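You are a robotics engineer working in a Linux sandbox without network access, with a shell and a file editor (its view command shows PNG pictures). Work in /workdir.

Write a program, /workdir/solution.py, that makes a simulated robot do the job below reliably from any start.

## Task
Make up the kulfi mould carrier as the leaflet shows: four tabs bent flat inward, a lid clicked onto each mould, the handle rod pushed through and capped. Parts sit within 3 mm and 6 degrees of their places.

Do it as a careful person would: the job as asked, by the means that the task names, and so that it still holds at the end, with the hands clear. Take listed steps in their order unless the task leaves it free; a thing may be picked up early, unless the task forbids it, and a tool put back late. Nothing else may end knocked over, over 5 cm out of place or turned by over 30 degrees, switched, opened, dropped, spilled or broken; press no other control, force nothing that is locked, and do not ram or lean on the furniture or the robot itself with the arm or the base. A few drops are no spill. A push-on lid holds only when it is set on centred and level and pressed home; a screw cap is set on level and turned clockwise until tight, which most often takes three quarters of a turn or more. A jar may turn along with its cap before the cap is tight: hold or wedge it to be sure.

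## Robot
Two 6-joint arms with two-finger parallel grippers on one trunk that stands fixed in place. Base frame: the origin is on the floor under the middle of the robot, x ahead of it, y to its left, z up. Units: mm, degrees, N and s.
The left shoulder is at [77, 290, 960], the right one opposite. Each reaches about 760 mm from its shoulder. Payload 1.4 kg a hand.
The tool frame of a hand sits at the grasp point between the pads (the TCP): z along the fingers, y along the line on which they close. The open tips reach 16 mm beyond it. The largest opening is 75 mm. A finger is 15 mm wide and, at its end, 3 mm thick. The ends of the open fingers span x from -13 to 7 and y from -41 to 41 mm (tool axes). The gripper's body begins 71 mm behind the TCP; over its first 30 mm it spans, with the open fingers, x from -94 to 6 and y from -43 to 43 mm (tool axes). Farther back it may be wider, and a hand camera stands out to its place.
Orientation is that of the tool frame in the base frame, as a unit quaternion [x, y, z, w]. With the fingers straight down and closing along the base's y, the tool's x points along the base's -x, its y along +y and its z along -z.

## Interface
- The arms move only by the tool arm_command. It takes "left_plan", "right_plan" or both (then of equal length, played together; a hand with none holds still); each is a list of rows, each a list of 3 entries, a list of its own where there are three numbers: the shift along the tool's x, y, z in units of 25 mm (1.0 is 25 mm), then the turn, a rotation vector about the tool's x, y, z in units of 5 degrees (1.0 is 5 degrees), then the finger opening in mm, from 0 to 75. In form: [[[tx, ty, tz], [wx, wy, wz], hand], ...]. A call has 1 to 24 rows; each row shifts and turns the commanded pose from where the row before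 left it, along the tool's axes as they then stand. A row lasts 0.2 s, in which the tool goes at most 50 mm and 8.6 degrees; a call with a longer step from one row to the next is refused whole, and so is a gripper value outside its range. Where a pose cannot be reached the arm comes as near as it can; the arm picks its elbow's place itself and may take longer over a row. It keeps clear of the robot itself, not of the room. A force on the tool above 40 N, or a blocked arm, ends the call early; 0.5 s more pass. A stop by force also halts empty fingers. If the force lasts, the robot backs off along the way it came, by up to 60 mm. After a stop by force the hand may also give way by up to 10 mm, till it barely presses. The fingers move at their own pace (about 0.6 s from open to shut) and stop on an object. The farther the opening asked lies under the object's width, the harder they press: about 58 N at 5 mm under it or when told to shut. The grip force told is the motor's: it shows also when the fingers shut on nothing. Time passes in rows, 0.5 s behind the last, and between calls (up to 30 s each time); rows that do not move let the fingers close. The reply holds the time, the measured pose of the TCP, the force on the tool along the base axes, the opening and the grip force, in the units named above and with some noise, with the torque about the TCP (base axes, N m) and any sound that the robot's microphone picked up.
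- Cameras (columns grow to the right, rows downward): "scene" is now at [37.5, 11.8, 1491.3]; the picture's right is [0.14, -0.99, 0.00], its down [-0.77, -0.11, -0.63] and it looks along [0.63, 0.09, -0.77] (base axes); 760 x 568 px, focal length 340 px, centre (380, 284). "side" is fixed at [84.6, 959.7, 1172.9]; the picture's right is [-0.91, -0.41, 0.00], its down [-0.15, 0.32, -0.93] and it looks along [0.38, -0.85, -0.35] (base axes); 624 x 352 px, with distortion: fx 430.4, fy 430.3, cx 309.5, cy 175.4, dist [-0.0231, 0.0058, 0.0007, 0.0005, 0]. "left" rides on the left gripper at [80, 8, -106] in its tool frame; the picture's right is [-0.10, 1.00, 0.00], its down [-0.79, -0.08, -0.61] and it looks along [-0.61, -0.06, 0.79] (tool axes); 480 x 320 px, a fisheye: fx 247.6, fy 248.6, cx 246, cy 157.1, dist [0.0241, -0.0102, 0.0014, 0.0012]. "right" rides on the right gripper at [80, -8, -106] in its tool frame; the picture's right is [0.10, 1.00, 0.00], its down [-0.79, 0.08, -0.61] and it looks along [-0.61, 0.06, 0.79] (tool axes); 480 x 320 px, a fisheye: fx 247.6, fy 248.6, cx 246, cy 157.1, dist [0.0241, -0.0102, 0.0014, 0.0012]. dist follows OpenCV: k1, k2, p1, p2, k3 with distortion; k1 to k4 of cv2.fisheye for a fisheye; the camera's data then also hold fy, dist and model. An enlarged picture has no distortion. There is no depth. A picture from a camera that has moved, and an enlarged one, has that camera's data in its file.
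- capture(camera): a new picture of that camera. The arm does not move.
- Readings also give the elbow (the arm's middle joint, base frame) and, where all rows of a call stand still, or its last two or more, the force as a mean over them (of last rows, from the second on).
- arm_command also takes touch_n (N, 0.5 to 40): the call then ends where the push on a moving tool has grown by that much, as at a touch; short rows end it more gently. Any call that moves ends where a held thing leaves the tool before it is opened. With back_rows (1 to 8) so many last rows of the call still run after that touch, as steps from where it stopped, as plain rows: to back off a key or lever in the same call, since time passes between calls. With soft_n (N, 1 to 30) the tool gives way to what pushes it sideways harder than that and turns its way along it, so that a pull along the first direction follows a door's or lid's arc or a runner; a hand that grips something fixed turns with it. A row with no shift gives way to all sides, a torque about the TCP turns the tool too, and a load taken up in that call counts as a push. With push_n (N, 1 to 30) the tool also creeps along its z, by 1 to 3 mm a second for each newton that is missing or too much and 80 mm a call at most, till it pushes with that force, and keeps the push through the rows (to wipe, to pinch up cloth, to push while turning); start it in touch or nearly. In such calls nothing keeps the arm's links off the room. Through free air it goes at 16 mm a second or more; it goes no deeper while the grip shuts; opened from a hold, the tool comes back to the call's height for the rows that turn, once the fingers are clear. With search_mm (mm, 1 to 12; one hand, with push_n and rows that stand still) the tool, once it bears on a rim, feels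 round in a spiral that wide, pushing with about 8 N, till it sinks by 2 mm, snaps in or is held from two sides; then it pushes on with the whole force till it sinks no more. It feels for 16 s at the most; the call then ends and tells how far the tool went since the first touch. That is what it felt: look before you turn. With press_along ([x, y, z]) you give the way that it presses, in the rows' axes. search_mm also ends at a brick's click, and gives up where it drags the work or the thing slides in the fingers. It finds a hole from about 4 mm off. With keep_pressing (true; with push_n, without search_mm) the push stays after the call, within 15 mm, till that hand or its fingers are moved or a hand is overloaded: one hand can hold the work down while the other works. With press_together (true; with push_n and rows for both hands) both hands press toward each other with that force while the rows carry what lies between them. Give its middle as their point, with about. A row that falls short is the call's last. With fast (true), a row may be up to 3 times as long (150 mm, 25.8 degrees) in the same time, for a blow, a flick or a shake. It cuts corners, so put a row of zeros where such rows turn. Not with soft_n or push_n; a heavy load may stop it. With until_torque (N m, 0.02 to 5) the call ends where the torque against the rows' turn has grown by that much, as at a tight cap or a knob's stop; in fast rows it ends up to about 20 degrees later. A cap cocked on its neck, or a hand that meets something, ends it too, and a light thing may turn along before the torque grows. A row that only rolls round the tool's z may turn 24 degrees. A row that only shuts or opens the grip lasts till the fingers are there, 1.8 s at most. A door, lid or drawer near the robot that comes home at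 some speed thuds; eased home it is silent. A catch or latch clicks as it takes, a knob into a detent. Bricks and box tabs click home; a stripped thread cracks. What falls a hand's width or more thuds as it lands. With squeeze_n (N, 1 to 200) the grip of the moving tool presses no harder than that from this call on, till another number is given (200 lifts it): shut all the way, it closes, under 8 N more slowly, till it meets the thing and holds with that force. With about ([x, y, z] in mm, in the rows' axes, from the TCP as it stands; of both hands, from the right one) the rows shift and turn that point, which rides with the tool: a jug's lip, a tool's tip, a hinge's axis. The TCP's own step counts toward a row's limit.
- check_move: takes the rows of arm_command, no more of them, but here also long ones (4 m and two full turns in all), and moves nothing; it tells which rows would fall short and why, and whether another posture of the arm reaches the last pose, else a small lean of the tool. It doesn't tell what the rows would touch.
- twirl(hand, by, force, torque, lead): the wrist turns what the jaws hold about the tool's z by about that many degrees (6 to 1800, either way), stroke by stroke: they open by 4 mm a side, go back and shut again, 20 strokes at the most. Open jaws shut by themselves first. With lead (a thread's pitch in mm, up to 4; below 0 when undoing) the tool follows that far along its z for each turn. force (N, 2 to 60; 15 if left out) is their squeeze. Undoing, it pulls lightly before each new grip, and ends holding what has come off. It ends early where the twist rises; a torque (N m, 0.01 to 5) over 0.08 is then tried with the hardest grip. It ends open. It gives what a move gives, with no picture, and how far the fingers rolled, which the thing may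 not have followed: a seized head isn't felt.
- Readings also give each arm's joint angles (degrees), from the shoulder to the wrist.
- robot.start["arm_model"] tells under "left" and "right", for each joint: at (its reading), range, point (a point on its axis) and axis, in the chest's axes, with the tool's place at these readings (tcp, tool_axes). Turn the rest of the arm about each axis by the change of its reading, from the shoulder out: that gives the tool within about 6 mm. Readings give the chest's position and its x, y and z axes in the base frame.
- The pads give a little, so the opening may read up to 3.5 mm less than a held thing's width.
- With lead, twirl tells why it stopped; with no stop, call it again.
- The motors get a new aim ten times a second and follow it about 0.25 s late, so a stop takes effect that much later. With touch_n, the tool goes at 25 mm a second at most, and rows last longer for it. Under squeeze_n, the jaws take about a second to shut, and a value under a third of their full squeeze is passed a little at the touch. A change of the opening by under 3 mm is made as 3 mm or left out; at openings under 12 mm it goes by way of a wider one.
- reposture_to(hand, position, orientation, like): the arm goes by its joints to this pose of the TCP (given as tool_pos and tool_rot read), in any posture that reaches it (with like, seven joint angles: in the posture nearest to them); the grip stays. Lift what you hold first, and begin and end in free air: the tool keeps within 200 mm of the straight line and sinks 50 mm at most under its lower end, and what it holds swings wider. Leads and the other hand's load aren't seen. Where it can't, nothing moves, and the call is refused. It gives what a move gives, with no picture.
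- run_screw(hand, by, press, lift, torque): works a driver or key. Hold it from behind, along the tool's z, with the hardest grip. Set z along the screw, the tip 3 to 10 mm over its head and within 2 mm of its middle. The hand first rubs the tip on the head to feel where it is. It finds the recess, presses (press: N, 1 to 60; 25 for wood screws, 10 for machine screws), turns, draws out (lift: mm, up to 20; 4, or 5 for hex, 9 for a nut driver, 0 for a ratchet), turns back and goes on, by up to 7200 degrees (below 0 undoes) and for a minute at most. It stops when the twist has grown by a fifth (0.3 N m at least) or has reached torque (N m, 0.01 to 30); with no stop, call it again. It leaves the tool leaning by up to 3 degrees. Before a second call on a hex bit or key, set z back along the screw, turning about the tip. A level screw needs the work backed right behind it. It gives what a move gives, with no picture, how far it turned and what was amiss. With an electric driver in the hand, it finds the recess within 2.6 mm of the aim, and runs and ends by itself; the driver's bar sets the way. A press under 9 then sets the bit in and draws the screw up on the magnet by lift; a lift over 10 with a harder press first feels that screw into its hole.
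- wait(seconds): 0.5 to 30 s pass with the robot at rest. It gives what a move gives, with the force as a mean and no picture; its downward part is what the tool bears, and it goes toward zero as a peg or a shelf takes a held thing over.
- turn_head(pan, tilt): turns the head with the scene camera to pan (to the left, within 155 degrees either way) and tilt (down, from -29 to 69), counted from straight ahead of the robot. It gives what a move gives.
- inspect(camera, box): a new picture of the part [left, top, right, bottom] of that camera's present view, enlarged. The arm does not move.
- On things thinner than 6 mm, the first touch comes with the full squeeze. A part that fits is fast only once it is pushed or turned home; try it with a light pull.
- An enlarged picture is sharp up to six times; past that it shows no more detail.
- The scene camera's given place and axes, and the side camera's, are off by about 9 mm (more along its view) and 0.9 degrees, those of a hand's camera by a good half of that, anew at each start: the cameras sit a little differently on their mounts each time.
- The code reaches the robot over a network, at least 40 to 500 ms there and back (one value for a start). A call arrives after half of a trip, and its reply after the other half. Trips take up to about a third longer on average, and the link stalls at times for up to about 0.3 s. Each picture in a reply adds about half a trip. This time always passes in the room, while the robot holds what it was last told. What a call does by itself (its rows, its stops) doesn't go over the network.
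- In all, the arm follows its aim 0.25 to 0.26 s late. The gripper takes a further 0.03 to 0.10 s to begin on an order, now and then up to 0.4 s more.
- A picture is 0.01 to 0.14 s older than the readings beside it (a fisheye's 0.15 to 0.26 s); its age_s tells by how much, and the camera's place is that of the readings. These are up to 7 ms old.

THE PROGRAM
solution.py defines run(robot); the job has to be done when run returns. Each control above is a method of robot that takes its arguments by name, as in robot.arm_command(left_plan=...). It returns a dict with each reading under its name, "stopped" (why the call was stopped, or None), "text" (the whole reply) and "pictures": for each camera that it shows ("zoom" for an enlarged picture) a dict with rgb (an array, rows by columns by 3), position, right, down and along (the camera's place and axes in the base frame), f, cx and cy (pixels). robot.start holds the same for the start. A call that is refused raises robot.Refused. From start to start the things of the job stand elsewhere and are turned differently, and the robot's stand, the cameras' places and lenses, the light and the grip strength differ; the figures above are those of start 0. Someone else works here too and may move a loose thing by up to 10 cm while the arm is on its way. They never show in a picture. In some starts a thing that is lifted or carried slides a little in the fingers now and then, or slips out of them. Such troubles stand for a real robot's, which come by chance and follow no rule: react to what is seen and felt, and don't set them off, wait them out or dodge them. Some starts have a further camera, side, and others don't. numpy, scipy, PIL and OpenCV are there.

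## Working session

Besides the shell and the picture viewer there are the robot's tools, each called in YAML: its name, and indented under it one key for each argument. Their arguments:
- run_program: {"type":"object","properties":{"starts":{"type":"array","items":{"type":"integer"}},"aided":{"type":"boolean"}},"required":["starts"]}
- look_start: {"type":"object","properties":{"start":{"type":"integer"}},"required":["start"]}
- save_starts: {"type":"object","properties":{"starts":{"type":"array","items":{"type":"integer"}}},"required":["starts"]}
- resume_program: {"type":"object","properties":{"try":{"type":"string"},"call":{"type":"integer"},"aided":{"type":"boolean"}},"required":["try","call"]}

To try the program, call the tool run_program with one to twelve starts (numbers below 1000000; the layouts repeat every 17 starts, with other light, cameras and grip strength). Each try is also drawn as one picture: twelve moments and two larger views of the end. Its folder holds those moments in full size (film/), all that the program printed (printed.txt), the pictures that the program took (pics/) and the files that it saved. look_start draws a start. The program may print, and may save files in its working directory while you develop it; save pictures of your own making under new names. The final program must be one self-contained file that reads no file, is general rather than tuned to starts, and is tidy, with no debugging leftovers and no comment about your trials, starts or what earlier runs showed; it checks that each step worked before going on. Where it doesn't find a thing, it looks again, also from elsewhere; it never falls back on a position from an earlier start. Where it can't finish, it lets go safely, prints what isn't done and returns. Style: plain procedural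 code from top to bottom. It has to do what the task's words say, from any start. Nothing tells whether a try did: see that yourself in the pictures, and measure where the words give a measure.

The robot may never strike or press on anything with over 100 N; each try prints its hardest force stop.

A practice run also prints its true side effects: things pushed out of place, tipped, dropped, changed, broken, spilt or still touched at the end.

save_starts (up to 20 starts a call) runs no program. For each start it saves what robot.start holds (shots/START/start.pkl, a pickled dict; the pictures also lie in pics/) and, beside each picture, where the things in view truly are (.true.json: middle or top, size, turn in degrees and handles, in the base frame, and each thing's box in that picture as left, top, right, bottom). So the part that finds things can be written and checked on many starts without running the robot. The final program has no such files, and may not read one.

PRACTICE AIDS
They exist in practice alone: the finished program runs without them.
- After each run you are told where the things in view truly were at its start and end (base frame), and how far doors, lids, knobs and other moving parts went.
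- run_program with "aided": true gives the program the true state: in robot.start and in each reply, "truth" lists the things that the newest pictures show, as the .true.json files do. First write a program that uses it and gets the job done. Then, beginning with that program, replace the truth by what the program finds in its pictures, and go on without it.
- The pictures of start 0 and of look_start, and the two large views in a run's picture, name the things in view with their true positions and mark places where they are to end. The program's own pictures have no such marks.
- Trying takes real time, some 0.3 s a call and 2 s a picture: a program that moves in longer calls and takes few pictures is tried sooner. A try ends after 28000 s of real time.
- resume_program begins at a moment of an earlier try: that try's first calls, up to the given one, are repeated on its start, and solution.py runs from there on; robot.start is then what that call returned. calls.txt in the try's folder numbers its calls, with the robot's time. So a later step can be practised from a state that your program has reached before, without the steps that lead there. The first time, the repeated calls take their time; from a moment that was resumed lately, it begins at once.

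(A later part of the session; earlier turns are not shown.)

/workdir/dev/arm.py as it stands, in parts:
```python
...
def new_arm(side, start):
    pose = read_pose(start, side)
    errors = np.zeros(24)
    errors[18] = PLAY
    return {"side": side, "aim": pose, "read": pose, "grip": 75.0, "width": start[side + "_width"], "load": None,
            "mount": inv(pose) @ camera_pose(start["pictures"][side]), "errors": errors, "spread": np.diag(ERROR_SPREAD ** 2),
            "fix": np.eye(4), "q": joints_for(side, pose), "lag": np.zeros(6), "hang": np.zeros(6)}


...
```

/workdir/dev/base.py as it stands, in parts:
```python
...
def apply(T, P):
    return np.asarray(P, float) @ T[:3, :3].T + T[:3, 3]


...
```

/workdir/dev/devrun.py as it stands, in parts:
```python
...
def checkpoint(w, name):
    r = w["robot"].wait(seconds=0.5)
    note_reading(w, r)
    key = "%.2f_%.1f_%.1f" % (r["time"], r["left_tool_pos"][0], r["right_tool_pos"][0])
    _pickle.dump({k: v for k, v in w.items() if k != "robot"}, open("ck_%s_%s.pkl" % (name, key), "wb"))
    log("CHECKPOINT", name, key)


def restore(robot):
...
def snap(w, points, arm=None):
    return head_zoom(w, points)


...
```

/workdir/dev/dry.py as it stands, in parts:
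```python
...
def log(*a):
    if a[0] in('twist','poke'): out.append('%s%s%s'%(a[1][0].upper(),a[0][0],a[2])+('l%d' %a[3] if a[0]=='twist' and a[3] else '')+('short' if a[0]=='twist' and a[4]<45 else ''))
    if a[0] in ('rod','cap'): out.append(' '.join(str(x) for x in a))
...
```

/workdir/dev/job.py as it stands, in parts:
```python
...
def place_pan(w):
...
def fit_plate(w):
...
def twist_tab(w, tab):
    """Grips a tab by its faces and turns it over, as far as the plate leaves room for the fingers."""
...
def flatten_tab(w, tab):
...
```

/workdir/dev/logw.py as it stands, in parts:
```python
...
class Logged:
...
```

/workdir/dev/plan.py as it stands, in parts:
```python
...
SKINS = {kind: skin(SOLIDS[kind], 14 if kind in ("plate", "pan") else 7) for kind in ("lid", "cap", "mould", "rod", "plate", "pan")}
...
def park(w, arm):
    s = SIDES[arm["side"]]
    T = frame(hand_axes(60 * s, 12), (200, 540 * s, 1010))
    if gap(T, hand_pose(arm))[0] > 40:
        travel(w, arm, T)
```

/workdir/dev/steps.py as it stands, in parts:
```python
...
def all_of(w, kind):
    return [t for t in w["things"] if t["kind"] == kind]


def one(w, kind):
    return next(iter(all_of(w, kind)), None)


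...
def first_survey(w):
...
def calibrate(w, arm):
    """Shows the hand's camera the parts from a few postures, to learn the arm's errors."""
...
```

```bash
cd /workdir/dev; cat steps.py
```

```text
# ---------------------------------------------------------------- looking

def all_of(w, kind):
    return [t for t in w["things"] if t["kind"] == kind]


def one(w, kind):
    return next(iter(all_of(w, kind)), None)


def drop(w, thing):
    w["things"] = [t for t in w["things"] if t is not thing]


def pixel_box(view, camera, points, shape, least):
    uv = to_pixels(view, apply(inv(camera), points))
    middle, half = (uv.min(0) + uv.max(0)) / 2, np.maximum((uv.max(0) - uv.min(0)) / 2, least)
    size = np.array(shape[1::-1]) - 1
    middle = np.clip(middle, np.minimum(half, size / 2), np.maximum(size - half, size / 2))
    return [int(v) for v in np.r_[np.maximum(middle - half, 0), np.minimum(middle + half, size)]]


def head_zoom(w, points):
    box_ = pixel_box(w["wide"], w["head"], points, w["wide"]["rgb"].shape, 45)
    return make_view(w["robot"].inspect(camera="scene", box=box_)["pictures"]["zoom"])


def head_tiles(w):
    return [head_zoom(w, [(x, y, z) for x, z in ((310, TABLE), (740, TABLE + 90)) for y in span])
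            for span in ((-470, -20), (-110, 340), (280, 730))]


def hand_zoom(w, arm, box_):
    return make_view(w["robot"].inspect(camera=arm["side"], box=box_)["pictures"]["zoom"])


def hand_view(w, arm):
    return make_view(w["robot"].capture(camera=arm["side"])["pictures"][arm["side"]])


def look(w, arm, focus=()):
    view = hand_view(w, arm)
    if arm["load"]:
        arm["load"]["match"] = fit_load(arm, [view])
    place_hand(arm, [view], w["things"], focus)
    return view


def arm_body(arm):
    balls = link_balls(arm["side"], arm["q"])
    cube = np.array([(x, y, z) for x in (-1, 1) for y in (-1, 1) for z in (-1, 1)]) * 36.0
    links = [convex(np.vstack([a[:3] + cube, b[:3] + cube])) for a, b in ((balls[0], balls[3]), (balls[3], balls[7]), (balls[7], balls[11]))]
    return [{"kind": "arm", "pose": np.eye(4), "solids": links, "blur": 4.0},
            dict(hand_body(arm), solids=finger_solids(arm["width"]) + HAND_BODY)]


def head_look(w, focus, points=None, reaches=(6, 4, 3, 2, 1.5, 1, 1)):
    """Fits the things of focus, (thing, spreads), to an enlarged picture from the head."""
    loads = [carried_thing(arm) for arm in w["arms"].values() if arm["load"]]
    if points is None:
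        points = np.vstack([apply(t["pose"], SKINS[t["kind"]][:, :3]) for t, _ in focus])
    view = head_zoom(w, np.vstack([np.array(points) + d for d in (-9, 9)]))
    blockers = w["things"] + loads + [part for arm in w["arms"].values() for part in arm_body(arm)]
    adjust([view], w["head"], STILL, focus, blockers, reaches)
    return view


def first_survey(w):
    for arm in w["arms"].values():
        park(w, arm)
    w["robot"].turn_head(pan=10, tilt=55)
    w["wide"] = make_view(w["robot"].capture(camera="scene")["pictures"]["scene"])
    w["head"] = camera_pose(w["wide"])
    views = head_tiles(w)
    areas = {"pan": ((360, 690), (-150, 450)), "block": ((430, 720), (-380, 150)), "plate": ((380, 690), (180, 740))}
    things = [t for t in (find_large(views, w["head"], kind, area, [], True) for kind, area in areas.items()) if t]
    w["head"] = level_camera(views, w["head"], things)
    for kind, area in (("leaflet", ((500, 780), (0, 520))), ("beam", ((360, 660), (-680, -200)))):
        things += [t for t in [find_large([w["wide"]], w["head"], kind, area, things)] if t]
    for kind, count in (("mould", 6), ("lid", 6), ("rod", 1), ("cap", 1)):
        found = [find_rod(views, w["head"], WORK_AREA, things)] if kind == "rod" else find_round(views, w["head"], kind, WORK_AREA, things, count)
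        things += [t for t in found if t]
    for kind, under in (("plate", "stand"), ("rod", "cradle")):
        for t in [t for t in things if t["kind"] == kind]:
            along = t["pose"][:3, 0 if kind == "plate" else 2]
            things.append({"kind": under, "pose": upright(*t["pose"][:2, 3], TABLE, np.degrees(np.arctan2(along[1], along[0])))})
    w["things"] = things
    w["front"] = min(t["pose"][0, 3] for t in things if t["kind"] in ("lid", "cap", "mould", "rod"))


def calibrate(w, arm):
    """Shows the hand's camera the parts from a few postures, to learn the arm's errors."""
    s = SIDES[arm["side"]]
    stops = {"left": [(0, 5, 0, (420, 330, 965)), (-25, 10, 50, (430, 150, 955)), (-20, 30, -50, (450, 220, 965))],
             "right": [(0, 5, 0, (400, -200, 965)), (30, 10, -45, (410, -50, 955)), (35, 30, 45, (440, 0, 965))]}[arm["side"]]
    views, fingers = [], []
    for azimuth, tilt, roll, place in stops:
        travel(w, arm, frame(hand_axes(azimuth, tilt, roll), place), 75)
        views.append((hand_view(w, arm), arm["q"], arm["lag"]))
        fingers += [views[-1][0]] + ([hand_zoom(w, arm, [150, 90, 340, 250])] if len(views) == 1 else [])
    while not fit_mount(arm, fingers) and len(fingers) < 6:
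        fingers.append(hand_zoom(w, arm, [150, 90, 340, 250]))
    for view, q, lag in views:
        arm["q"], arm["lag"] = q, lag
        place_hand(arm, [view], w["things"])


def new_world(robot):
    return {"robot": robot, "things": [], "heard": "", "arms": {side: new_arm(side, robot.start) for side in SIDES}}


# ---------------------------------------------------------------- taking and setting down

# For each kind: its width in the fingers, the opening to come with, the opening to let go with, the height to hover at.
HANDLING = {"lid": (45, 60, 52, 45), "mould": (40, 56, 48, 45), "cap": (20, 36, 30, 45), "rod": (8, 26, 22, 50),
            "plate": (1.5, 22, 16, 55), "pan": (1.5, 22, 16, 55)}


WEIGHTS = {"pan": 2.5, "plate": 1.5}
POOR = -15.0


def tip_grasp(azimuth, tilt, point, depth):
    """A hand whose finger ends reach depth below point, which lies between their faces."""
    R, a = hand_axes(azimuth, tilt), np.radians(tilt)
    along = min(16 - (depth - 6 * np.sin(a)) / np.cos(a), 12.0)
    return frame(R, np.array(point) - along * R[:, 2])


def grasps(kind):
    """Hand poses in a part's frame, each with a cost, and the turns about its z axis that leave the part the same."""
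    if kind == "lid":
        return [(tip_grasp(0, t, (0, 0, 8), 6.5), t / 12) for t in (10, 20, 30, 38, 45, 50)], range(0, 360, 12)
    if kind == "cap":
        return [(tip_grasp(0, t, (0, 0, 11), 7), t / 12) for t in (0, 10, 20, 30, 40, 48)], range(0, 360, 12)
    if kind == "mould":
        return [(frame(hand_axes(0, t), (0, 0, 80)) @ frame(None, (0, 0, -4 - t / 15)), t / 12) for t in (10, 20, 30, 40, 48, 55, 61)], range(0, 360, 12)
    point = (EAR, 0, 72) if kind == "plate" else (100, 0, 42)
    return [(frame(hand_axes(a, t), point), abs(t - 15) / 12) for a in (-90, 90) for t in (0, 15, 25, 35, 45)], (0, 180)


def spun(T, angle):
    return T @ frame(turn([0, 0, angle]))


def strain_of(arm, poses):
    """What the arm's posture at poses costs, in mm of room."""
    q = [joints_to(arm, T, 2.0) for T in poses]
    if any(x is None for x in q):
        return np.inf
    return max(0, 45 - min(x[2] for x in q)) / 8 + abs(q[0][4] - 90) / 25 + abs(q[0][5]) / 40


def merit(arm, field, poses, points, beat=POOR):
    """How well hand poses suit the arm: their room in mm, up to 9, less the strain. POOR if they don't beat beat."""
    strain, room = strain_of(arm, poses), 9.0
    for T in poses:
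        if min(room, 4 * room - 9) - strain <= beat:
            break
        room = hand_room(arm, field, T, points, room)
    score = min(room, 4 * room - 9) - strain
    return score if score > beat and room > 1 else POOR


def above(T, heights):
    return [shifted(T, h * UP) for h in heights]


def best_spin(arm, field, poses, G, spins, width, heights, beat=POOR):
    """The best of poses, turned about their z axes, to reach with the grasp G: (merit, pose)."""
    turned = [spun(P, a) for P in poses for a in spins]
    strains = [strain_of(arm, above(P @ G, heights[::len(heights) - 1])) for P in turned]
    best, points = (POOR, None), hand_skin(width)
    for k in np.argsort(strains):
        if 9 - strains[k] <= max(best[0], beat):
            break
        score = merit(arm, field, above(turned[k] @ G, heights), points, max(best[0], beat))
        if score > best[0]:
            best = (score, turned[k])
    return best


def plan_carry(w, arm, thing, goals, under=()):
    """The best way for an arm to take a thing and set it at one of goals."""
    _, come, leave, hover = HANDLING[thing["kind"]]
    options, spins = grasps(thing["kind"])
    arm["fix"] = np.eye(4)
    here, there = obstacles(w, arm, [thing]), obstacles(w, arm, [thing, *under])
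    heights = (0, 20, 45, 68) if thing["kind"] == "mould" else (0, 15, hover)
    best = {"merit": POOR}
    for G, cost in options:
        if 9 - cost > best["merit"]:
            take, pose = best_spin(arm, here, [thing["pose"]], G, spins, come, (0, 15, hover), best["merit"] + cost)
            put, goal = best_spin(arm, there, goals, G, spins, leave + 2, heights, best["merit"] + cost) if goals and take > POOR else (take, None)
            score = min(take, put) + 0.1 * (take + put - 18) - cost
            if score > best["merit"]:
                best = {"merit": score, "arm": arm, "thing": thing, "pose": pose, "grasp": G, "goal": goal}
    return best


def best_plan(plans):
    return max(plans, key=lambda p: p["merit"], default={"merit": POOR})


def make_room(w, arm):
    """Takes the other arm out of the way."""
    for other in w["arms"].values():
        if other is not arm:
            park(w, other)


def take(w, plan):
    """Looks at a thing from above it, grips it and lifts it a little."""
    arm, thing, G = plan["arm"], plan["thing"], plan["grasp"]
    size, come, _, hover = HANDLING[thing["kind"]]
    thing["pose"] = plan["pose"]
    make_room(w, arm)
    travel(w, arm, shifted(thing["pose"] @ G, hover * UP), come)
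    look(w, arm, [(thing, SPREADS.get(thing["kind"], STANDING))])
    if thing["match"] < 0.5 and thing["seen"] > 8:
        raise Trouble("the %s is not where it was" % thing["kind"])
    T = thing["pose"] @ G
    arrive(w, arm, shifted(T, 22 * UP), 1.5, 4.0)
    arrive(w, arm, T, 1.0, 1.0, 6.0)
    grip(w, arm, 0)
    if abs(arm["width"] - size + 1) > 3.5:
        grip(w, arm, come)
        raise Trouble("the fingers missed the %s" % thing["kind"])
    hold = inv(hand_pose(arm)) @ thing["pose"]
    hold[1, 3] = inv(G)[1, 3]
    drop(w, thing)
    arm["load"], arm["hold"] = thing, hold
    glide(w, arm, shifted(hand_pose(arm), (hover - 5) * UP))


def hand_for(arm, pose):
    return pose @ inv(arm["hold"])


def let_go(w, arm, pose):
    """Opens the fingers on a thing that has come to rest at pose, and rises clear of it."""
    thing = arm["load"]
    thing["pose"], arm["load"] = pose, None
    w["things"].append(thing)
    relax(w, arm)
    grip(w, arm, HANDLING[thing["kind"]][2])
    glide(w, arm, shifted(hand_pose(arm), HANDLING[thing["kind"]][3] * UP))


def set_down(w, arm, goal):
    """Stands the carried thing on the table."""
    travel(w, arm, shifted(hand_for(arm, goal), 40 * UP))
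    look(w, arm)
    T = hand_for(arm, goal)
    arrive(w, arm, shifted(T, 7 * UP), 2.0, 2.5)
    bear(w, arm, [wound_up(arm, shifted(T, -3 * UP), -WEIGHTS.get(arm["load"]["kind"], 0) * UP)], 4)
    log("set down", difference(hand_pose(arm), T))
    let_go(w, arm, shifted(goal, (hand_pose(arm) - T)[:3, 3] * [1, 1, 0]))
```

```bash
cd /workdir/dev; cat job.py
```

```text
# ---------------------------------------------------------------- making room to work

def loose(w, *kinds):
    return [t for t in w["things"] if t["kind"] in kinds and "seat" not in t]


def solids_of(things):
    return [(p["faces"] @ inv(t["pose"]), apply(t["pose"], p["centre"]), p["radius"])
            for t in things for p in t.get("solids") or SOLIDS[t["kind"]]]


def distance_to(things, kind, pose, most):
    return room_for(solids_of(things), placed(pose, SKINS[kind]), most)


def finished_carrier(spot):
    parts = [("pan", (0, 0, 0)), ("plate", (0, 0, DECK))] + [(kind, (x, y, z)) for x, y in HOLES for kind, z in (("mould", 1), ("lid", 80))]
    return [{"kind": kind, "pose": spot @ frame(None, p)} for kind, p in parts]


def reach_of(arm, pose):
    return np.linalg.norm(pose[:2, 3] - [60, 300 * SIDES[arm["side"]]])


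def free_places(w, thing):
    """Places on the table where a thing can wait, the handiest first."""
    others = [t for t in w["things"] if t is not thing]
    clear, carrier = solids_of(others), solids_of(finished_carrier(w["spot"]))
    places = []
    for x in np.arange(max(w["front"], 335), 560, 20):
        for y in range(-400, 500, 20):
            P = upright(x, y)
            body = placed(P, SKINS[thing["kind"]][::3])
            behind = x > w["spot"][0, 3] and abs(y - w["spot"][1, 3]) < 230
            room = min(room_for(clear, body, 45), room_for(carrier, body, 70) - 25)
            if room > 20 and not behind:
                cost = (45 - room) / 10 + max(0, min(reach_of(arm, P) for arm in w["arms"].values()) - 400) / 25
                places.append((cost + gap(P, thing["pose"])[0] / 300, P))
    return [P for _, P in sorted(places, key=lambda p: p[0])]


def plan_aside(w, thing, suits=None):
    """A plan to set a thing at a free place, one that suits if that is given."""
    arms = [arm for arm in w["arms"].values() if plan_carry(w, arm, thing, [])["merit"] > POOR]
    places = [P for P in (free_places(w, thing) if arms else []) if any(reach_of(arm, P) < 600 for arm in arms)]
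    plans = []
    for P in places:
        if len(plans) < 4 and (suits is None or suits(P)):
            plan = best_plan(plan_carry(w, arm, thing, [P]) for arm in arms)
            plans += [dict(plan, merit=plan["merit"] - len(plans))] if plan["merit"] > POOR else []
    return best_plan(plans)


def carry_aside(w, plan, what):
    if plan["merit"] <= POOR:
        raise Trouble("no way to move %s" % what)
    take(w, plan)
    set_down(w, plan["arm"], plan["goal"])


def choose_spot(w):
    """Where to build: within both arms' reach, with the pan along y and few things in the way."""
    fixed = [t for t in w["things"] if t["kind"] in ("block", "cradle", "rod", "stand", "plate")]
    best = (np.inf, None)
    for x in range(400, 451, 10):
        for y in range(60, 201, 10):
            spot = upright(x, y, TABLE, 90)
            room = min(distance_to(fixed, "pan", spot, 40), distance_to(fixed, "plate", shifted(spot, DECK * UP), 40))
            cost = len(crowding(w, spot)) + max(0, 25 - room) / 2 + max(0, np.hypot(x - 18, 400 - y) - 500) / 8
            cost += max(0, np.hypot(x - 27, y + 358) - 620) / 20 + max(0, w["front"] + 45 - x) / 8
            best = min(best, (cost, spot), key=lambda b: b[0])
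    return best[1]


def crowding(w, spot):
    found = []
    for t in loose(w, "lid", "cap", "mould"):
        outside = np.abs(apply(inv(spot), t["pose"][:3, 3]))[:2] - [111, 62]
        if np.linalg.norm(np.maximum(outside, 0)) < {"lid": 38, "cap": 30, "mould": 55}[t["kind"]]:
            found.append(t)
    return found


def shut_in(w, spot):
    """The things that the finished carrier would make hard to take."""
    fixed = [t for t in w["things"] if t["kind"] in ("block", "cradle", "rod", "stand", "leaflet", "beam")]
    found = []
    for t in loose(w, "lid", "cap", "mould"):
        if gap(t["pose"], spot)[0] < 300:
            free, hemmed = [best_plan(plan_carry(dict(w, things=fixed + more), arm, t, []) for arm in w["arms"].values())["merit"]
                            for more in ([], finished_carrier(spot))]
            found += [t] if hemmed < min(free - 4, 0) else []
    return found


def place_pan(w):
    w.setdefault("spot", choose_spot(w))
    while True:
        crowd = crowding(w, w["spot"]) or shut_in(w, w["spot"])
        if not crowd:
            break
        carry_aside(w, best_plan(plan_aside(w, t) for t in crowd), "what stands where the pan has to go")
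    pan = one(w, "pan")
    if all(np.any(np.array(gap(spun(pan["pose"], a), w["spot"])) > [12, 4]) for a in (0, 180)):
        carry_aside(w, plan_carry(w, w["arms"]["left"], pan, [w["spot"]]), "the pan")


# ---------------------------------------------------------------- the plate

ON_TABLE = [3, 3, 0.2, 0.05, 0.05, 1.5]


def attach(w, thing, seat):
    """Makes a thing part of the carrier, at seat in the plate's frame."""
    thing["seat"] = seat
    drop(w, thing)
    w["things"].append(thing)
    follow_plate(w)


def follow_plate(w):
    for thing in w["things"]:
        if "seat" in thing:
            thing["pose"] = one(w, "plate")["pose"] @ thing["seat"]


def look_at_carrier(w, arm):
    plate = one(w, "plate")
    view = look(w, arm, [(plate, ON_TABLE)])
    follow_plate(w)
    if plate["match"] < 0.5 and plate["seen"] > 20:
        raise Trouble("the carrier is not where it was")
    return view


def join_plate(w):
    pan, plate = one(w, "pan"), one(w, "plate")
    p, R = plate["pose"][:3, 3], plate["pose"][:3, :3]
    p = p + (p - w["head"][:3, 3]) * (TABLE + DECK - p[2]) / (p[2] - w["head"][2, 3])
    plate["pose"] = upright(*p, np.degrees(np.arctan2(R[1, 0], R[0, 0])))
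    pan["outline"], pan["solids"] = pan_outline(), SOLIDS["pan"][:4]
    attach(w, pan, frame(None, (0, 0, -DECK)))
    for x, y in TABS:
        attach(w, {"kind": "tab", "bend": 0}, upright(x, y, -1, 0 if x < 0 else 180))


def height_over(arm, T):
    return hand_pose(arm)[2, 3] - T[2, 3]


def feel_for_slots(w, arm, T, along):
    """Lowers the plate onto the tabs and rubs it to and fro till they come through its slots."""
    top = shifted(T, 17 * UP)
    bear(w, arm, [wound_up(arm, top)], 3)
    for side in (0, 4, -4, 8, -8):
        if height_over(arm, T) > 15:
            bear(w, arm, [wound_up(arm, shifted(top, side * along), -3 * UP)], 2)
            log("sweep", side, difference(hand_pose(arm), T))
    return height_over(arm, T) <= 15


def fit_plate(w):
    arm, pan, plate = w["arms"]["left"], one(w, "pan"), one(w, "plate")
    plan = plan_carry(w, arm, plate, [shifted(pan["pose"], DECK * UP)], [pan])
    if plan["merit"] <= POOR:
        raise Trouble("no way to take the plate")
    if gap(plan["goal"], pan["pose"])[1] > 90:
        pan["pose"] = spun(pan["pose"], 180)
    take(w, plan)
    head_look(w, [(pan, STANDING)])
    if pan["match"] < 0.6:
        raise Trouble("the pan is not where it was")
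    travel(w, arm, shifted(hand_for(arm, pan["pose"]), (DECK + 42) * UP))
    look(w, arm)
    for _ in range(4):
        arrive(w, arm, shifted(hand_for(arm, pan["pose"]), (DECK + 30) * UP), 2.0, 3.0)
        head_look(w, [(plate, [4, 4, 0.7, 2, 2, 3]), (pan, [0.5, 0.5, 0.05, 0.01, 0.01, 0.3])])
        if min(plate["match"], pan["match"]) < 0.55:
            raise Trouble("the plate is not over the pan")
        arm["hold"] = inv(hand_pose(arm)) @ plate["pose"]
        T = shifted(hand_for(arm, pan["pose"]), DECK * UP)
        arrive(w, arm, shifted(T, 26 * UP), 0.5, 2.0)
        if feel_for_slots(w, arm, T, pan["pose"][:3, 0]):
            break
        bear(w, arm, [wound_up(arm, shifted(T, 33 * UP))], 6)
    else:
        raise Trouble("the plate does not go over the tabs")
    bear(w, arm, [wound_up(arm, T), wound_up(arm, T, -4 * UP)], 4)
    log("home", difference(hand_pose(arm), T))
    let_go(w, arm, shifted(pan["pose"], DECK * UP))
    head_look(w, [(plate, [3, 3, 5, 2, 2, 2]), (pan, ON_TABLE)])
    miss = difference(plate["pose"], shifted(pan["pose"], DECK * UP))
    if plate["match"] < 0.6 or np.linalg.norm(miss[:3]) > 5 or np.linalg.norm(miss[3:]) > 2:
        raise Trouble("the plate does not lie flat on the pan")
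    join_plate(w)


# ---------------------------------------------------------------- the tabs

def set_bend(w, tab, angle):
    tab["seat"], tab["bend"] = tab["seat"] @ frame(turn([0, angle - tab["bend"], 0])), angle
    follow_plate(w)


def bent(tab, angle):
    """The tab's frame if it were bent by angle; at 0, x points inward along the plate."""
    return tab["pose"] @ frame(turn([0, angle - tab["bend"], 0]))


def fingertips_at(R, point):
    """A hand whose lowest finger corner is at the height of point, with the finger ends around it."""
    return frame(R, np.array(point) - R @ [6 * min(1.0, 2 * abs(R[2, 0])), 0, 16])


def tab_approach(tab, G, lean):
    """The open hand around an upright tab, leaning inward by lean."""
    return shifted(bent(tab, lean) @ G, -14.6 * np.tan(np.radians(lean - tab["bend"])) * bent(tab, 0)[:3, 0])


def plan_twist(w, arm, tab):
    field, outward = obstacles(w, arm, [tab]), np.sign(tab["seat"][1, 3] * tab["seat"][1, 1])
    best = {"merit": POOR}
    for lean, twist, cost in ((0, 50, 0), (12, 50, 0.5), (25, 50, 1.5), (0, 38, 3)):
        for azimuth, tilt in [(a, t) for a in (-90, 90) for t in (0, 5, 10, 15, 35, 40, 45, 50)]:
            G = fingertips_at(hand_axes(azimuth, tilt), (0, 2 * outward, 9))
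            points, beat = hand_skin(16), best["merit"] + cost
            points = points[points[:, 2] < -10]
            poses = above(tab_approach(tab, G, lean + tab["bend"]), (0, 20, 45))
            score = merit(arm, field, poses, points, beat)
            if score > POOR:
                poses = [bent(tab, a) @ G for a in (25, twist)] + [bent(tab, twist) @ shifted(G, 18 * UP)]
                score = min(score, merit(arm, field, poses, points * [1, 0.85, 1, 1], beat) + 2)
            if score - cost > best["merit"] and score > POOR + 2:
                best = {"merit": score - cost, "arm": arm, "grasp": G, "lean": lean + tab["bend"], "twist": twist}
    return best


def twist_tab(w, tab):
    """Grips a tab by its faces and turns it over, as far as the plate leaves room for the fingers."""
    plan = best_plan(plan_twist(w, arm, tab) for arm in w["arms"].values())
    if plan["merit"] <= POOR:
        raise Trouble("no way to grip a tab")
    arm, G = plan["arm"], plan["grasp"]
    log("twist", arm["side"], "%.1f" % plan["merit"], plan["lean"], plan["twist"], G[:3, 2])
    make_room(w, arm)
    travel(w, arm, shifted(tab_approach(tab, G, plan["lean"]), 45 * UP), 16)
    look_at_carrier(w, arm)
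    T = tab_approach(tab, G, plan["lean"])
    arrive(w, arm, shifted(T, 20 * UP), 1.5, 4.0)
    arrive(w, arm, T, 1.0, 1.0, 6.0)
    grip(w, arm, 0)
    bear(w, arm, [wound_up(arm, bent(tab, a) @ G, -1.5 * UP) for a in np.linspace(plan["lean"], plan["twist"], 10)], 13)
    log("twisted", difference(hand_pose(arm), bent(tab, plan["twist"]) @ G), arm["force"])
    set_bend(w, tab, plan["twist"])
    relax(w, arm)
    grip(w, arm, 8)
    bear(w, arm, [wound_up(arm, tab["pose"] @ shifted(G, 18 * UP))])


def plan_poke(w, arm, point, without, tilts):
    """The best way to bring the shut fingertips down on point."""
    field, best = obstacles(w, arm, without), {"merit": POOR}
    for tilt in tilts:
        G = fingertips_at(hand_axes(0, tilt), (0, 0, 0))
        score, pose = best_spin(arm, field, [frame(None, point)], G, range(0, 360, 15), 0, (8, 20, 45), best["merit"] + tilt / 10)
        if score - tilt / 10 > best["merit"]:
            best = {"merit": score - tilt / 10, "arm": arm, "pose": pose @ G}
    return best


def flatten_tab(w, tab):
    plan = best_plan(plan_poke(w, arm, apply(bent(tab, 0), (14, 0, 3)), [tab], (0, 10, 20, 30, 40)) for arm in w["arms"].values())
    if plan["merit"] <= POOR:
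        raise Trouble("no way to press a tab")
    arm, G = plan["arm"], inv(tab["pose"]) @ plan["pose"]
    log("poke", arm["side"], "%.1f" % plan["merit"], plan["pose"][:3, 2], plan["pose"][:3, 0])
    make_room(w, arm)
    travel(w, arm, shifted(plan["pose"], 45 * UP), 0)
    look_at_carrier(w, arm)
    T = tab["pose"] @ G
    arrive(w, arm, shifted(T, 18 * UP), 1.0, 2.0)
    flat = shifted(T, 3 * bent(tab, 0)[:3, 0])
    bear(w, arm, [wound_up(arm, shifted(T, 6 * UP))], 4)
    for f in (4, 8, 12, 18):
        bear(w, arm, [wound_up(arm, flat, -f * UP, apply(flat, (3, 0, 16)))], 6)
        log("press", f, difference(hand_pose(arm), flat), arm["force"], w["heard"])
    relax(w, arm)
    set_bend(w, tab, 90)
    glide(w, arm, shifted(T, 45 * UP))


def bend_tabs(w):
    for tab in all_of(w, "tab"):
        if tab["bend"] < 35:
            twist_tab(w, tab)
        if tab["bend"] < 90:
            flatten_tab(w, tab)


# ---------------------------------------------------------------- moulds and lids

def next_carry(w, kind, seats):
    """The best plan to bring a loose thing of a kind to one of seats, the farthest from the right arm first."""
    plate, right = one(w, "plate"), w["arms"]["right"]
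    seats = sorted(seats, key=lambda s: -reach_of(right, plate["pose"] @ s[0]))
    for seat, under in seats[:1]:
        goal = plate["pose"] @ seat
        while True:
            plan = best_plan(plan_carry(w, arm, t, [goal], under) for t in loose(w, kind) for arm in w["arms"].values())
            if plan["merit"] > -4:
                return plan, seat, under

            def suits(P):
                trial = {"kind": kind, "pose": P}
                return any(plan_carry(w, arm, trial, [goal], under)["merit"] > max(plan["merit"] + 2, -4) for arm in w["arms"].values() if reach_of(arm, P) < 600)

            aside = best_plan(plan_aside(w, t, suits) for t in loose(w, kind)[:3])
            if aside["merit"] <= POOR < plan["merit"]:
                return plan, seat, under
            carry_aside(w, aside, "a %s to the carrier" % kind)


def set_mould(w, plan, seat):
    arm, mould, plate = plan["arm"], plan["thing"], one(w, "plate")
    seat = inv(plate["pose"]) @ plan["goal"]
    take(w, plan)
    travel(w, arm, shifted(hand_for(arm, plate["pose"] @ seat), 64 * UP))
    look_at_carrier(w, arm)
    T = hand_for(arm, plate["pose"] @ seat)
    arrive(w, arm, shifted(T, 58 * UP), 1.5, 4.0)
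    arrive(w, arm, shifted(T, 20 * UP), 1.0, 4.0)
    bear(w, arm, [wound_up(arm, shifted(T, -4 * UP))], 6)
    log("mould down", difference(hand_pose(arm), T))
    if height_over(arm, T) > 6:
        raise Trouble("a mould does not go into its hole")
    let_go(w, arm, plate["pose"] @ seat)
    attach(w, mould, seat)


def set_moulds(w):
    while True:
        taken = [t["seat"][:2, 3] for t in all_of(w, "mould") if "seat" in t]
        seats = [(frame(None, (*h, 1 - DECK)), []) for h in HOLES if all(np.linalg.norm(p - h) > 20 for p in taken)]
        if not seats:
            return
        plan, seat, _ = next_carry(w, "mould", seats)
        set_mould(w, plan, seat)


def press_lids(w):
    while True:
        seats = [(t["seat"] @ frame(None, (0, 0, 79)), [t]) for t in all_of(w, "mould") if "lid" not in t]
        if not seats:
            return
        plan, seat, under = next_carry(w, "lid", seats)
        press_lid(w, plan, under[0])


def press_lid(w, plan, mould):
    arm, lid, plate = plan["arm"], plan["thing"], one(w, "plate")
    seat = inv(plate["pose"]) @ plan["goal"]
    take(w, plan)
    travel(w, arm, shifted(hand_for(arm, plate["pose"] @ seat), 40 * UP))
    look_at_carrier(w, arm)
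    T = hand_for(arm, plate["pose"] @ seat)
    arrive(w, arm, shifted(T, 12 * UP), 0.5, 2.0)
    let_go(w, arm, plate["pose"] @ seat)
    attach(w, lid, seat)
    mould["lid"] = lid
```

```bash
cd /workdir/dev; cat devrun.py logw.py lib.py dry.py build.sh last.py exp.py; cat load.py
```

```text
import glob as _glob, time as _time, traceback as _tb
np.set_printoptions(precision=2, suppress=True, linewidth=170)
_W = {}


def log(*a):
    with open("notes.txt", "a") as f:
        print("[%d]" % _W["w"]["robot"].n, *a, file=f)


def checkpoint(w, name):
    r = w["robot"].wait(seconds=0.5)
    note_reading(w, r)
    key = "%.2f_%.1f_%.1f" % (r["time"], r["left_tool_pos"][0], r["right_tool_pos"][0])
    _pickle.dump({k: v for k, v in w.items() if k != "robot"}, open("ck_%s_%s.pkl" % (name, key), "wb"))
    log("CHECKPOINT", name, key)


def restore(robot):
    r = robot.start
    if r["time"] < 1:
        w = new_world(robot)
    else:
        key = "%.2f_%.1f_%.1f" % (r["time"], r["left_tool_pos"][0], r["right_tool_pos"][0])
        files = sorted(_glob.glob("/workdir/runs/*/ck_*_%s.pkl" % key)) or sorted(_glob.glob("/workdir/runs/*/ck_*_%.1f*.pkl" % r["time"]))
        w = _pickle.load(open(files[-1], "rb"))
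        w["robot"] = robot
    _W["w"] = w
    return w


_place_hand = place_hand


def place_hand(arm, views, things, focus=()):
    before = [f["pose"] for f, _ in focus]
    errors = arm["errors"].copy()
    out = _place_hand(arm, views, things, focus)
    d = difference(hand_pose(arm), modelled_hand(arm, errors))
    log("look", arm["side"][0], "%.2f/%d" % out, d, *["| %s %.2f/%d %s" % (f["kind"], f["match"], f["seen"], difference(f["pose"], b)) for (f, _), b in zip(focus, before)])
    with open("looks.pkl", "ab") as f:
        _pickle.dump((_W["w"]["robot"].n, dict(arm), [dict(t) for t in things], [dict(t) for t, _ in focus]), f)
    return out


def snap(w, points, arm=None):
    return head_zoom(w, points)


_fit_load = fit_load


def fit_load(arm, views, scale=1.0):
    before = arm["hold"]
    out = _fit_load(arm, views, scale)
    log("load", arm["load"]["kind"], "%.2f" % out, difference(inv(before) @ arm["hold"], np.eye(4)))
    return out


_head_look = head_look


def head_look(w, focus, *a, **k):
    for arm in w["arms"].values():
        if arm["load"]:
            carried_thing(arm)
    before = [f["pose"] for f, _ in focus]
    out = _head_look(w, focus, *a, **k)
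    log("head", *["| %s %.2f/%d %s" % (f["kind"], f["match"], f["seen"], difference(f["pose"], b)) for (f, _), b in zip(focus, before)])
    with open("heads.pkl", "ab") as f:
        _pickle.dump((_W["w"]["robot"].n, w["head"], [dict(t) for t in w["things"]], [dict(t) for t, _ in focus]), f)
    return out
import pickle as _pickle


class Logged:
    def __init__(self, robot):
        self.robot, self.start, self.Refused, self.n = robot, robot.start, robot.Refused, 0
        self.file = open("log.pkl", "wb")
        self.note("start", {}, robot.start)

    def note(self, name, args, r):
        lean = dict(r)
        lean["pictures"] = {c: {k: v for k, v in p.items() if k != "rgb"} for c, p in r.get("pictures", {}).items()}
        _pickle.dump((self.n, name, args, lean), self.file)
        self.file.flush()

    def __getattr__(self, name):
        def call(**args):
            self.n += 1
            r = getattr(self.robot, name)(**args)
            self.note(name, args, r)
            return r
        return call
import sys; sys.path.insert(0,'/workdir/dev')
import os,time
from load import *
for _m in ('base','shape','see','survey','arm','plan','steps','job'):
    _f=f'/workdir/dev/{_m}.py'
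    if os.path.exists(_f): exec(compile(open(_f).read(),_f,'exec'))
def draw(view,camera,things,blockers=None,up=1,col=(255,0,255)):
    img=cv2.resize(view['rgb'],None,fx=up,fy=up,interpolation=cv2.INTER_CUBIC)
    for t in things:
        M=visible_outline(t,camera[:3,3],things if blockers is None else blockers)
        if not len(M): continue
        uv,n,g,ok=project(view,camera,M,None)
        for u,v in (uv[ok]+0.5)*up-0.5:
            img[int(round(v)),int(round(u))]=col
    return img
RUNS={k:f'005_start{k}' for k in (1,2,3,4,5,6,9,10,13,14,15,16)}
def truth(L):
    N={'carrier pan':'pan','hole plate':'plate','kulfi mould':'mould','handle rod':'rod','mould lid':'lid','rod cap':'cap'}
    best=max((x[3]['truth'] for x in L if x[3].get('truth')),key=len)
    return [dict(t,kind=N[t['name']]) for t in best if t['name'] in N]
def bestq(r,s):
    from scipy.optimize import least_squares
    P=read_pose(r,s);q0=read_joints(r,s)
    def f(q):
        d=difference(link_frames(s,q)[-1],P)
        return np.r_[d[:3]/0.06,d[3:]/0.06,(q-q0)/0.05]
    return least_squares(f,q0).x
def jac(s,q):
    T=link_frames(s,q)[-1]
    return np.array([difference(link_frames(s,q+0.01*e)[-1],T)/0.01 for e in np.eye(6)]).T
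def log(*a): pass
def fake_world(things=()):
    st=pickle.load(open('/workdir/shots/0/start.pkl','rb'))
    class R: start=st
    w=new_world(R);w['things']=list(things)
    for side,arm in w['arms'].items():
        s=SIDES[side];arm['q']=joints_for(side,frame(hand_axes(60*s,12),(200,540*s,1010)))
    w['head']=frame(None,(37,11,1491))
    return w
def fake_carrier(x,y,yaw=90):
    w=fake_world([{'kind':'pan','pose':upright(x,y,TABLE,yaw)},{'kind':'plate','pose':upright(x,y,TABLE+DECK,yaw)}])
    join_plate(w);return w
from lib import *
import lib,copy
from layouts import layout
W=pickle.load(open('world.pkl','rb'))
def world_for(k):
    if k in W: things=[{'kind':t['kind'],'pose':t['pose']} for t in W[k][1]]
    else:
        things=[]
        if k==0: things=[{'kind':t['kind'],'pose':t['pose']} for t in pickle.load(open(glob.glob('/workdir/runs/006_start0/ck_cal*')[0],'rb'))['things']]
        else: return None
    for kind, under in (("plate", "stand"), ("rod", "cradle")):
        for t in [t for t in things if t["kind"] == kind]:
            along = t["pose"][:3, 0 if kind == "plate" else 2]
            things.append({"kind": under, "pose": upright(*t["pose"][:2, 3], TABLE, np.degrees(np.arctan2(along[1], along[0])))})
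    w=fake_world(things);w["front"] = min(t["pose"][0, 3] for t in things if t["kind"] in ("lid", "cap", "mould", "rod"))
    for arm in w['arms'].values():
        arm['errors'][:]=0;arm['aim']=arm['read']=link_frames(arm['side'],arm['q'])[-1]
    return w
out=[]
def play(w,arm,poses,**o):
    arm['aim']=arm['read']=poses[-1];q=joints_for(arm['side'],poses[-1])
    if q is not None: arm['q']=q
    arm['width']=max(arm['grip'],w.get('size',0)-1 if arm['grip']==0 else 0)
    return {'stopped':None}
def wound_up(arm,T,force=None,point=None):
    if joints_to(arm,T,-1.5) is None: raise Trouble('reach')
    return T
def look(w,arm,focus=()):
    for t,_ in focus:
        t['match'],t['seen']=1,100
        w['size']=HANDLING[t['kind']][0]
def head_look(w,focus,*a,**k):
    for arm in w['arms'].values():
        if arm['load']: carried_thing(arm)
    for t,_ in focus: t['match'],t['seen']=1,100
_take=take
def take(w,plan):
    z=(plan['pose']@plan['grasp'])[2,2]
    g=plan['goal'];out.append('%s%s%.0f/%.0f%s'%(plan['arm']['side'][0].upper(),plan['thing']['kind'][:3],np.degrees(np.arccos(-z)),plan['merit'],'>(%d,%d)'%tuple(g[:2,3]) if g is not None and abs(g[2,3]-TABLE)<0.1 else ''))
    _take(w,plan)
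def log(*a):
    if a[0] in('twist','poke'): out.append('%s%s%s'%(a[1][0].upper(),a[0][0],a[2])+('l%d' %a[3] if a[0]=='twist' and a[3] else '')+('short' if a[0]=='twist' and a[4]<45 else ''))
    if a[0] in ('rod','cap'): out.append(' '.join(str(x) for x in a))
def feel_for_slots(*a): return True
for n in 'play wound_up look head_look take log feel_for_slots'.split(): setattr(lib,n,globals()[n])
if __name__=='__main__':
    for k in [int(a) for a in sys.argv[1:]] or [0]+list(W):
        w=world_for(k);out.clear();t0=time.time()
        try:
            for step in (place_pan,fit_plate,bend_tabs,set_moulds,press_lids):
                step(w);out.append('|')
        except Trouble as e: out.append('TROUBLE '+str(e))
        print(k,'%.0fs'%(time.time()-t0),*out,flush=True)
#!/bin/bash
cd /workdir/dev
cat base.py shape.py see.py survey.py arm.py plan.py steps.py $(ls job.py 2>/dev/null) logw.py devrun.py ${1:-exp.py} > ../solution.py
python -c "import ast;ast.parse(open('/workdir/solution.py').read())"
import sys; sys.path.insert(0,'/workdir/dev')
from load import *
# usage: last.py run cols scale i j k...  (indices into the list of pictures; or from:to by call number)
L=load(sys.argv[1]);P=pics(L);S=[]
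for a in sys.argv[4:]:
    if ':' in a: lo,hi=a.split(':');S+=[p for p in P if int(lo)<=p['n']<=int(hi or 9999)]
    else: S.append(P[int(a)])
grid([p['rgb'] for p in S],'/workdir/dev/a.png',int(sys.argv[2]),float(sys.argv[3]),[p['n'] for p in S])


def run(robot):
    w = restore(Logged(robot))
    L, R = w["arms"]["left"], w["arms"]["right"]
    pan, plate = one(w, "pan"), one(w, "plate")
    join_plate(w)
    pts = apply(plate["pose"], SKINS["plate"][:, :3])
    for tab in all_of(w, "tab"):
        if tab_grip(w, L, tab)[0] < -20:
            log("skip", tab["pose"][:3, 3])
            continue
        twist_tab(w, L, tab)
        snap(w, pts)
        flatten_tab(w, L, tab)
    look_at_carrier(w, L)
    park(w, L)
    head_look(w, [(plate, ON_TABLE)])
    follow_plate(w)
    checkpoint(w, "tabs")
import pickle,glob,os,numpy as np
from PIL import Image
np.set_printoptions(precision=2,suppress=True,linewidth=170)
def load(run,rgb=True):
    if not os.path.isdir(run): run='/workdir/runs/'+run
    L=[]
    with open(run+'/log.pkl','rb') as f:
        while True:
            try: L.append(pickle.load(f))
            except EOFError: break
    files=sorted(glob.glob(run+'/pics/*.png'),key=lambda f:int(os.path.basename(f).split('_')[0]))
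    start=[f for f in files if os.path.basename(f).startswith('000_')]
    files=[f for f in files if f not in start]
    k=0
    for n,name,args,r in L:
        for c,p in r.get('pictures',{}).items():
            if name=='start':
                f=run+f'/pics/000_{c}.png'
                if not os.path.exists(f): continue
            else:
                if k>=len(files): continue
                f=files[k];k+=1
            p['file']=f
            if rgb: p['rgb']=np.array(Image.open(f).convert('RGB'))
    return L
def pics(L,cam=None,kind=None):
    out=[]
    for n,name,args,r in L:
        if name in('capture','inspect') and (cam is None or args['camera']==cam) and (kind is None or name==kind):
            p=list(r['pictures'].values())[0]; p['n']=n; p['cam']=args['camera']; out.append(p)
    return out
def grid(ims,out,cols=3,scale=1.0,labels=None):
    import cv2
    ims=[cv2.resize(np.ascontiguousarray(i),None,fx=scale,fy=scale,interpolation=cv2.INTER_AREA) if scale!=1 else i.copy() for i in ims]
    h=max(i.shape[0] for i in ims);w=max(i.shape[1] for i in ims)
    M=np.zeros((h*((len(ims)+cols-1)//cols),w*cols,3),np.uint8)
    for k,i in enumerate(ims):
        if i.ndim==2: i=np.dstack([i]*3)
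        i=np.ascontiguousarray(i)
        if labels: cv2.putText(i,str(labels[k]),(4,14),0,0.45,(255,255,0),1)
        M[k//cols*h:k//cols*h+i.shape[0],k%cols*w:k%cols*w+i.shape[1]]=i
    Image.fromarray(M).save(out)
```

```bash
cd /workdir/dev; python - <<'E'
import re
s=open('arm.py').read()
s=s.replace('''"lag": np.zeros(6), "hang": np.zeros(6)}''','''"lag": np.zeros(6), "hang": np.zeros(6),
            "force": np.zeros(3)}''')
open('arm.py','w').write(s)
E
export OMP_NUM_THREADS=1 OPENBLAS_NUM_THREADS=1; (timeout 550 python dry.py 0 1 2 3 4 5 6 > d1.txt 2>&1 & timeout 550 python dry.py 9 10 13 14 15 16 > d2.txt 2>&1; wait); cat d1.txt d2.txt
```

```text
0 19s Rlid10/8>(388,-380) Llid10/8>(388,320) Rlid20/6>(388,-280) Lpan15/9>(430,120) | Lpla15/8 | Lt5.8l25 Lp7.3 Lt5.7short Lp9.0 Lt6.8 Lp5.1 Lt7.4l12 Lp6.8 | Lmou48/3 Lmou61/3 Rmou40/5 Rmou30/2 Rmou48/5 Rmou40/4 | Llid10/7 Llid38/6 Llid30/3 Llid38/4 Llid45/2 Rlid30/0 |
1 20s Rlid10/8>(335,-320) Rlid10/7>(375,-400) Lmou20/7>(415,-80) Lpan15/9>(400,160) | Lpla15/8 | Lt6.1 Lp7.2 Lt8.8 Lp8.8 Lt6.9 Lp5.0 Lt8.3 Lp8.6 | Lmou20/6 Lmou30/6 Lmou48/3 Lmou55/2 Rmou30/2 Rmou20/6 | Rlid45/1 Rlid38/6 Rlid38/5 Rlid30/6 Rlid30/3 Rlid20/6 |
2 14s Llid10/7>(366,340) Lpan15/7>(400,130) | Lpla16/7 | Lt5.8 Lp7.3 Lt7.0 Lp8.9 Lt6.7 Lp5.1 Lt8.1 Lp7.9 | Lmou40/3 Lmou48/5 Rmou30/6 Rmou40/5 Rmou55/-2 TROUBLE no way to move a mould to the carrier
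3 20s Rlid10/8>(419,-280) Lmou10/8>(379,340) Rlid10/8>(419,-380) Lpan15/9>(430,120) | Lpla26/6 | Lt5.8l25 Lp7.3 Lt5.7short Lp9.0 Lt6.8 Lp5.1 Lt7.4l12 Lp6.8 | Lmou10/8 Lmou30/6 Lmou40/4 Lmou61/0 TROUBLE no way to move a mould to the carrier
4 5s Rlid10/8>(387,-400) Rcap0/6>(387,-180) Lpan15/8>(430,60) | Lpla25/7 | Lt5.9l25 Lp4.3 Lt6.6 Lp6.1 TROUBLE no way to grip a tab
5 21s Rlid10/8>(420,-300) Rlid20/7>(360,-380) Llid10/8>(360,360) Lmou10/7>(480,360) Lpan15/6>(410,130) | Lpla25/6 | Lt5.8 Lp7.3 Lt7.0 Lp8.9 Lt6.8 Lp5.1 Lt7.3 Lp7.5 | Lmou10/8 Lmou30/6 Lmou40/4 Lmou55/2 Rmou30/2 Rmou55/3 | Llid10/7 Llid10/7 Llid30/3 Llid45/0 TROUBLE no free way for the left arm
6 15s Lcap0/6>(392,-80) Lmou30/6>(392,480) Lpan15/6>(440,150) | Lpla26/7 | Lt6.1 Lp7.2 Lt7.1 Lp8.9 Lt7.0 Lp5.1 Lt7.5l12 Lp6.9 | Lmou10/8 Lmou55/4 Rmou40/5 Rmou55/-1 Rmou48/5 Rmou61/3 | Rlid45/0 Rlid38/5 Rlid38/6 Rlid30/3 Rlid30/6 Rlid38/4 |
9 19s Lmou10/8>(350,320) Rlid10/8>(350,-100) Rlid10/8>(350,-280) Rlid20/7>(430,-340) Lpan15/8>(400,120) | Lpla26/6 | Lt5.7l25 Lp7.4 Lt7.0 Lp9.0 Lt6.7 Lp5.2 Lt7.6 Lp7.6 | Lmou10/8 Lmou30/6 Lmou30/5 Lmou48/2 Rmou30/2 Rmou55/4 | Rlid38/6 Rlid30/6 Rlid30/6 Rlid20/7 Rlid20/7 Rlid45/3 |
10 18s Lmou10/8>(373,300) Rlid10/8>(373,-300) Rmou20/7>(433,-360) Lpan15/8>(400,80) | Lpla18/7 | Lt5.6l25 Lp7.5 Lt3.8short Lp8.9 Lt6.5 Lp6.2 Lt7.3l12 Lp6.7 | Lmou10/8 Lmou48/5 Rmou30/6 Rmou20/6 Rmou55/4 Rmou61/4 | Rlid30/6 Rlid30/6 Rlid20/6 Rlid20/7 Llid38/3 TROUBLE no way to move a lid to the carrier
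13 17s Rlid10/8>(402,-320) Rmou20/7>(362,-400) Lmou10/8>(362,460) Lpan15/8>(410,90) | Lpla15/7 | Lt5.6l25 Lp7.5 Lt3.8short Lp8.9 Lt6.6 Lp6.1 Lt7.4l12 Lp6.7 | Lmou10/8 Lmou40/5 Rmou40/3 Rmou20/7 Rmou40/5 Rmou55/4 | Llid10/7 Llid30/6 Llid45/2 Llid45/1 Rlid45/-2 TROUBLE no way to move a lid to the carrier
14 24s Rmou30/6>(355,-260) Rlid30/6>(375,-360) Lpan15/9>(440,140) | Lpla15/8 | Lt6.0 Lp7.2 Lt7.1 Lp8.9 Lt7.0 Lp5.1 Lt7.4l12 Lp6.9 | Lmou30/5 Lmou30/5 Lmou40/4 Lmou61/0 Lmou55/2 Lmou61/1 | Llid10/7 Llid20/5 Llid20/6 Llid20/6 Llid30/5 Rlid10/8>(355,-220) Rlid20/6 |
15 23s Lcap0/9>(379,320) Rlid10/8>(359,-300) Rlid20/7>(419,-380) Lmou20/7>(399,380) Lpan15/8>(410,120) | Lpla15/7 | Lt5.8l25 Lp7.4 Lt7.0 Lp9.0 Lt6.7 Lp5.2 Lt7.2l12 Lp7.3 | Lmou10/8 Lmou30/6 Lmou40/4 Lmou40/2 Rmou61/2 Rmou55/4 | Rlid38/6 Rlid30/6 Rlid30/6 Rlid20/7 Rlid38/5 Rlid45/3 |
16 13s Llid10/8>(350,480) Lpan15/8>(400,80) | Lpla15/8 | Lt7.3l12 Lp6.7 Lt6.5 Lp6.2 Lt3.8short Lp8.9 Lt5.6l25 Lp7.5 | Lmou30/4 Lmou48/4 Rmou30/6 Rmou20/7 Rmou40/5 Rmou55/4 | Llid10/8 Llid30/6 Llid45/2 Llid45/1 Rlid45/-2 Rlid10/7 |
```

View /workdir/start0/pics/000_scene.png

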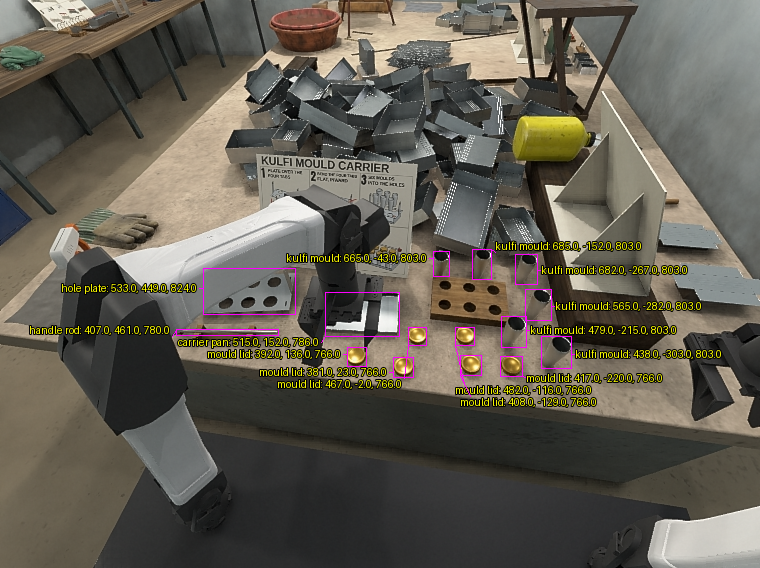

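```bash
cd /workdir/dev; cat > exp.py <<'E'


def run(robot):
    w = restore(Logged(robot))
    try:
        if not w["things"]:
            first_survey(w)
            for arm in w["arms"].values():
                calibrate(w, arm)
                park(w, arm)
            checkpoint(w, "cal")
        place_pan(w)
        checkpoint(w, "pan")
        fit_plate(w)
        checkpoint(w, "plate")
        pts = apply(one(w, "plate")["pose"], SKINS["plate"][:, :3])
        for tab in all_of(w, "tab"):
            twist_tab(w, tab)
            snap(w, pts)
            flatten_tab(w, tab)
        park(w, w["arms"]["left"])
        snap(w, pts)
        checkpoint(w, "tabs")
    except Exception:
        log(_tb.format_exc())
        print("EXC")
E
./build.sh
```

```text
(no output)
```

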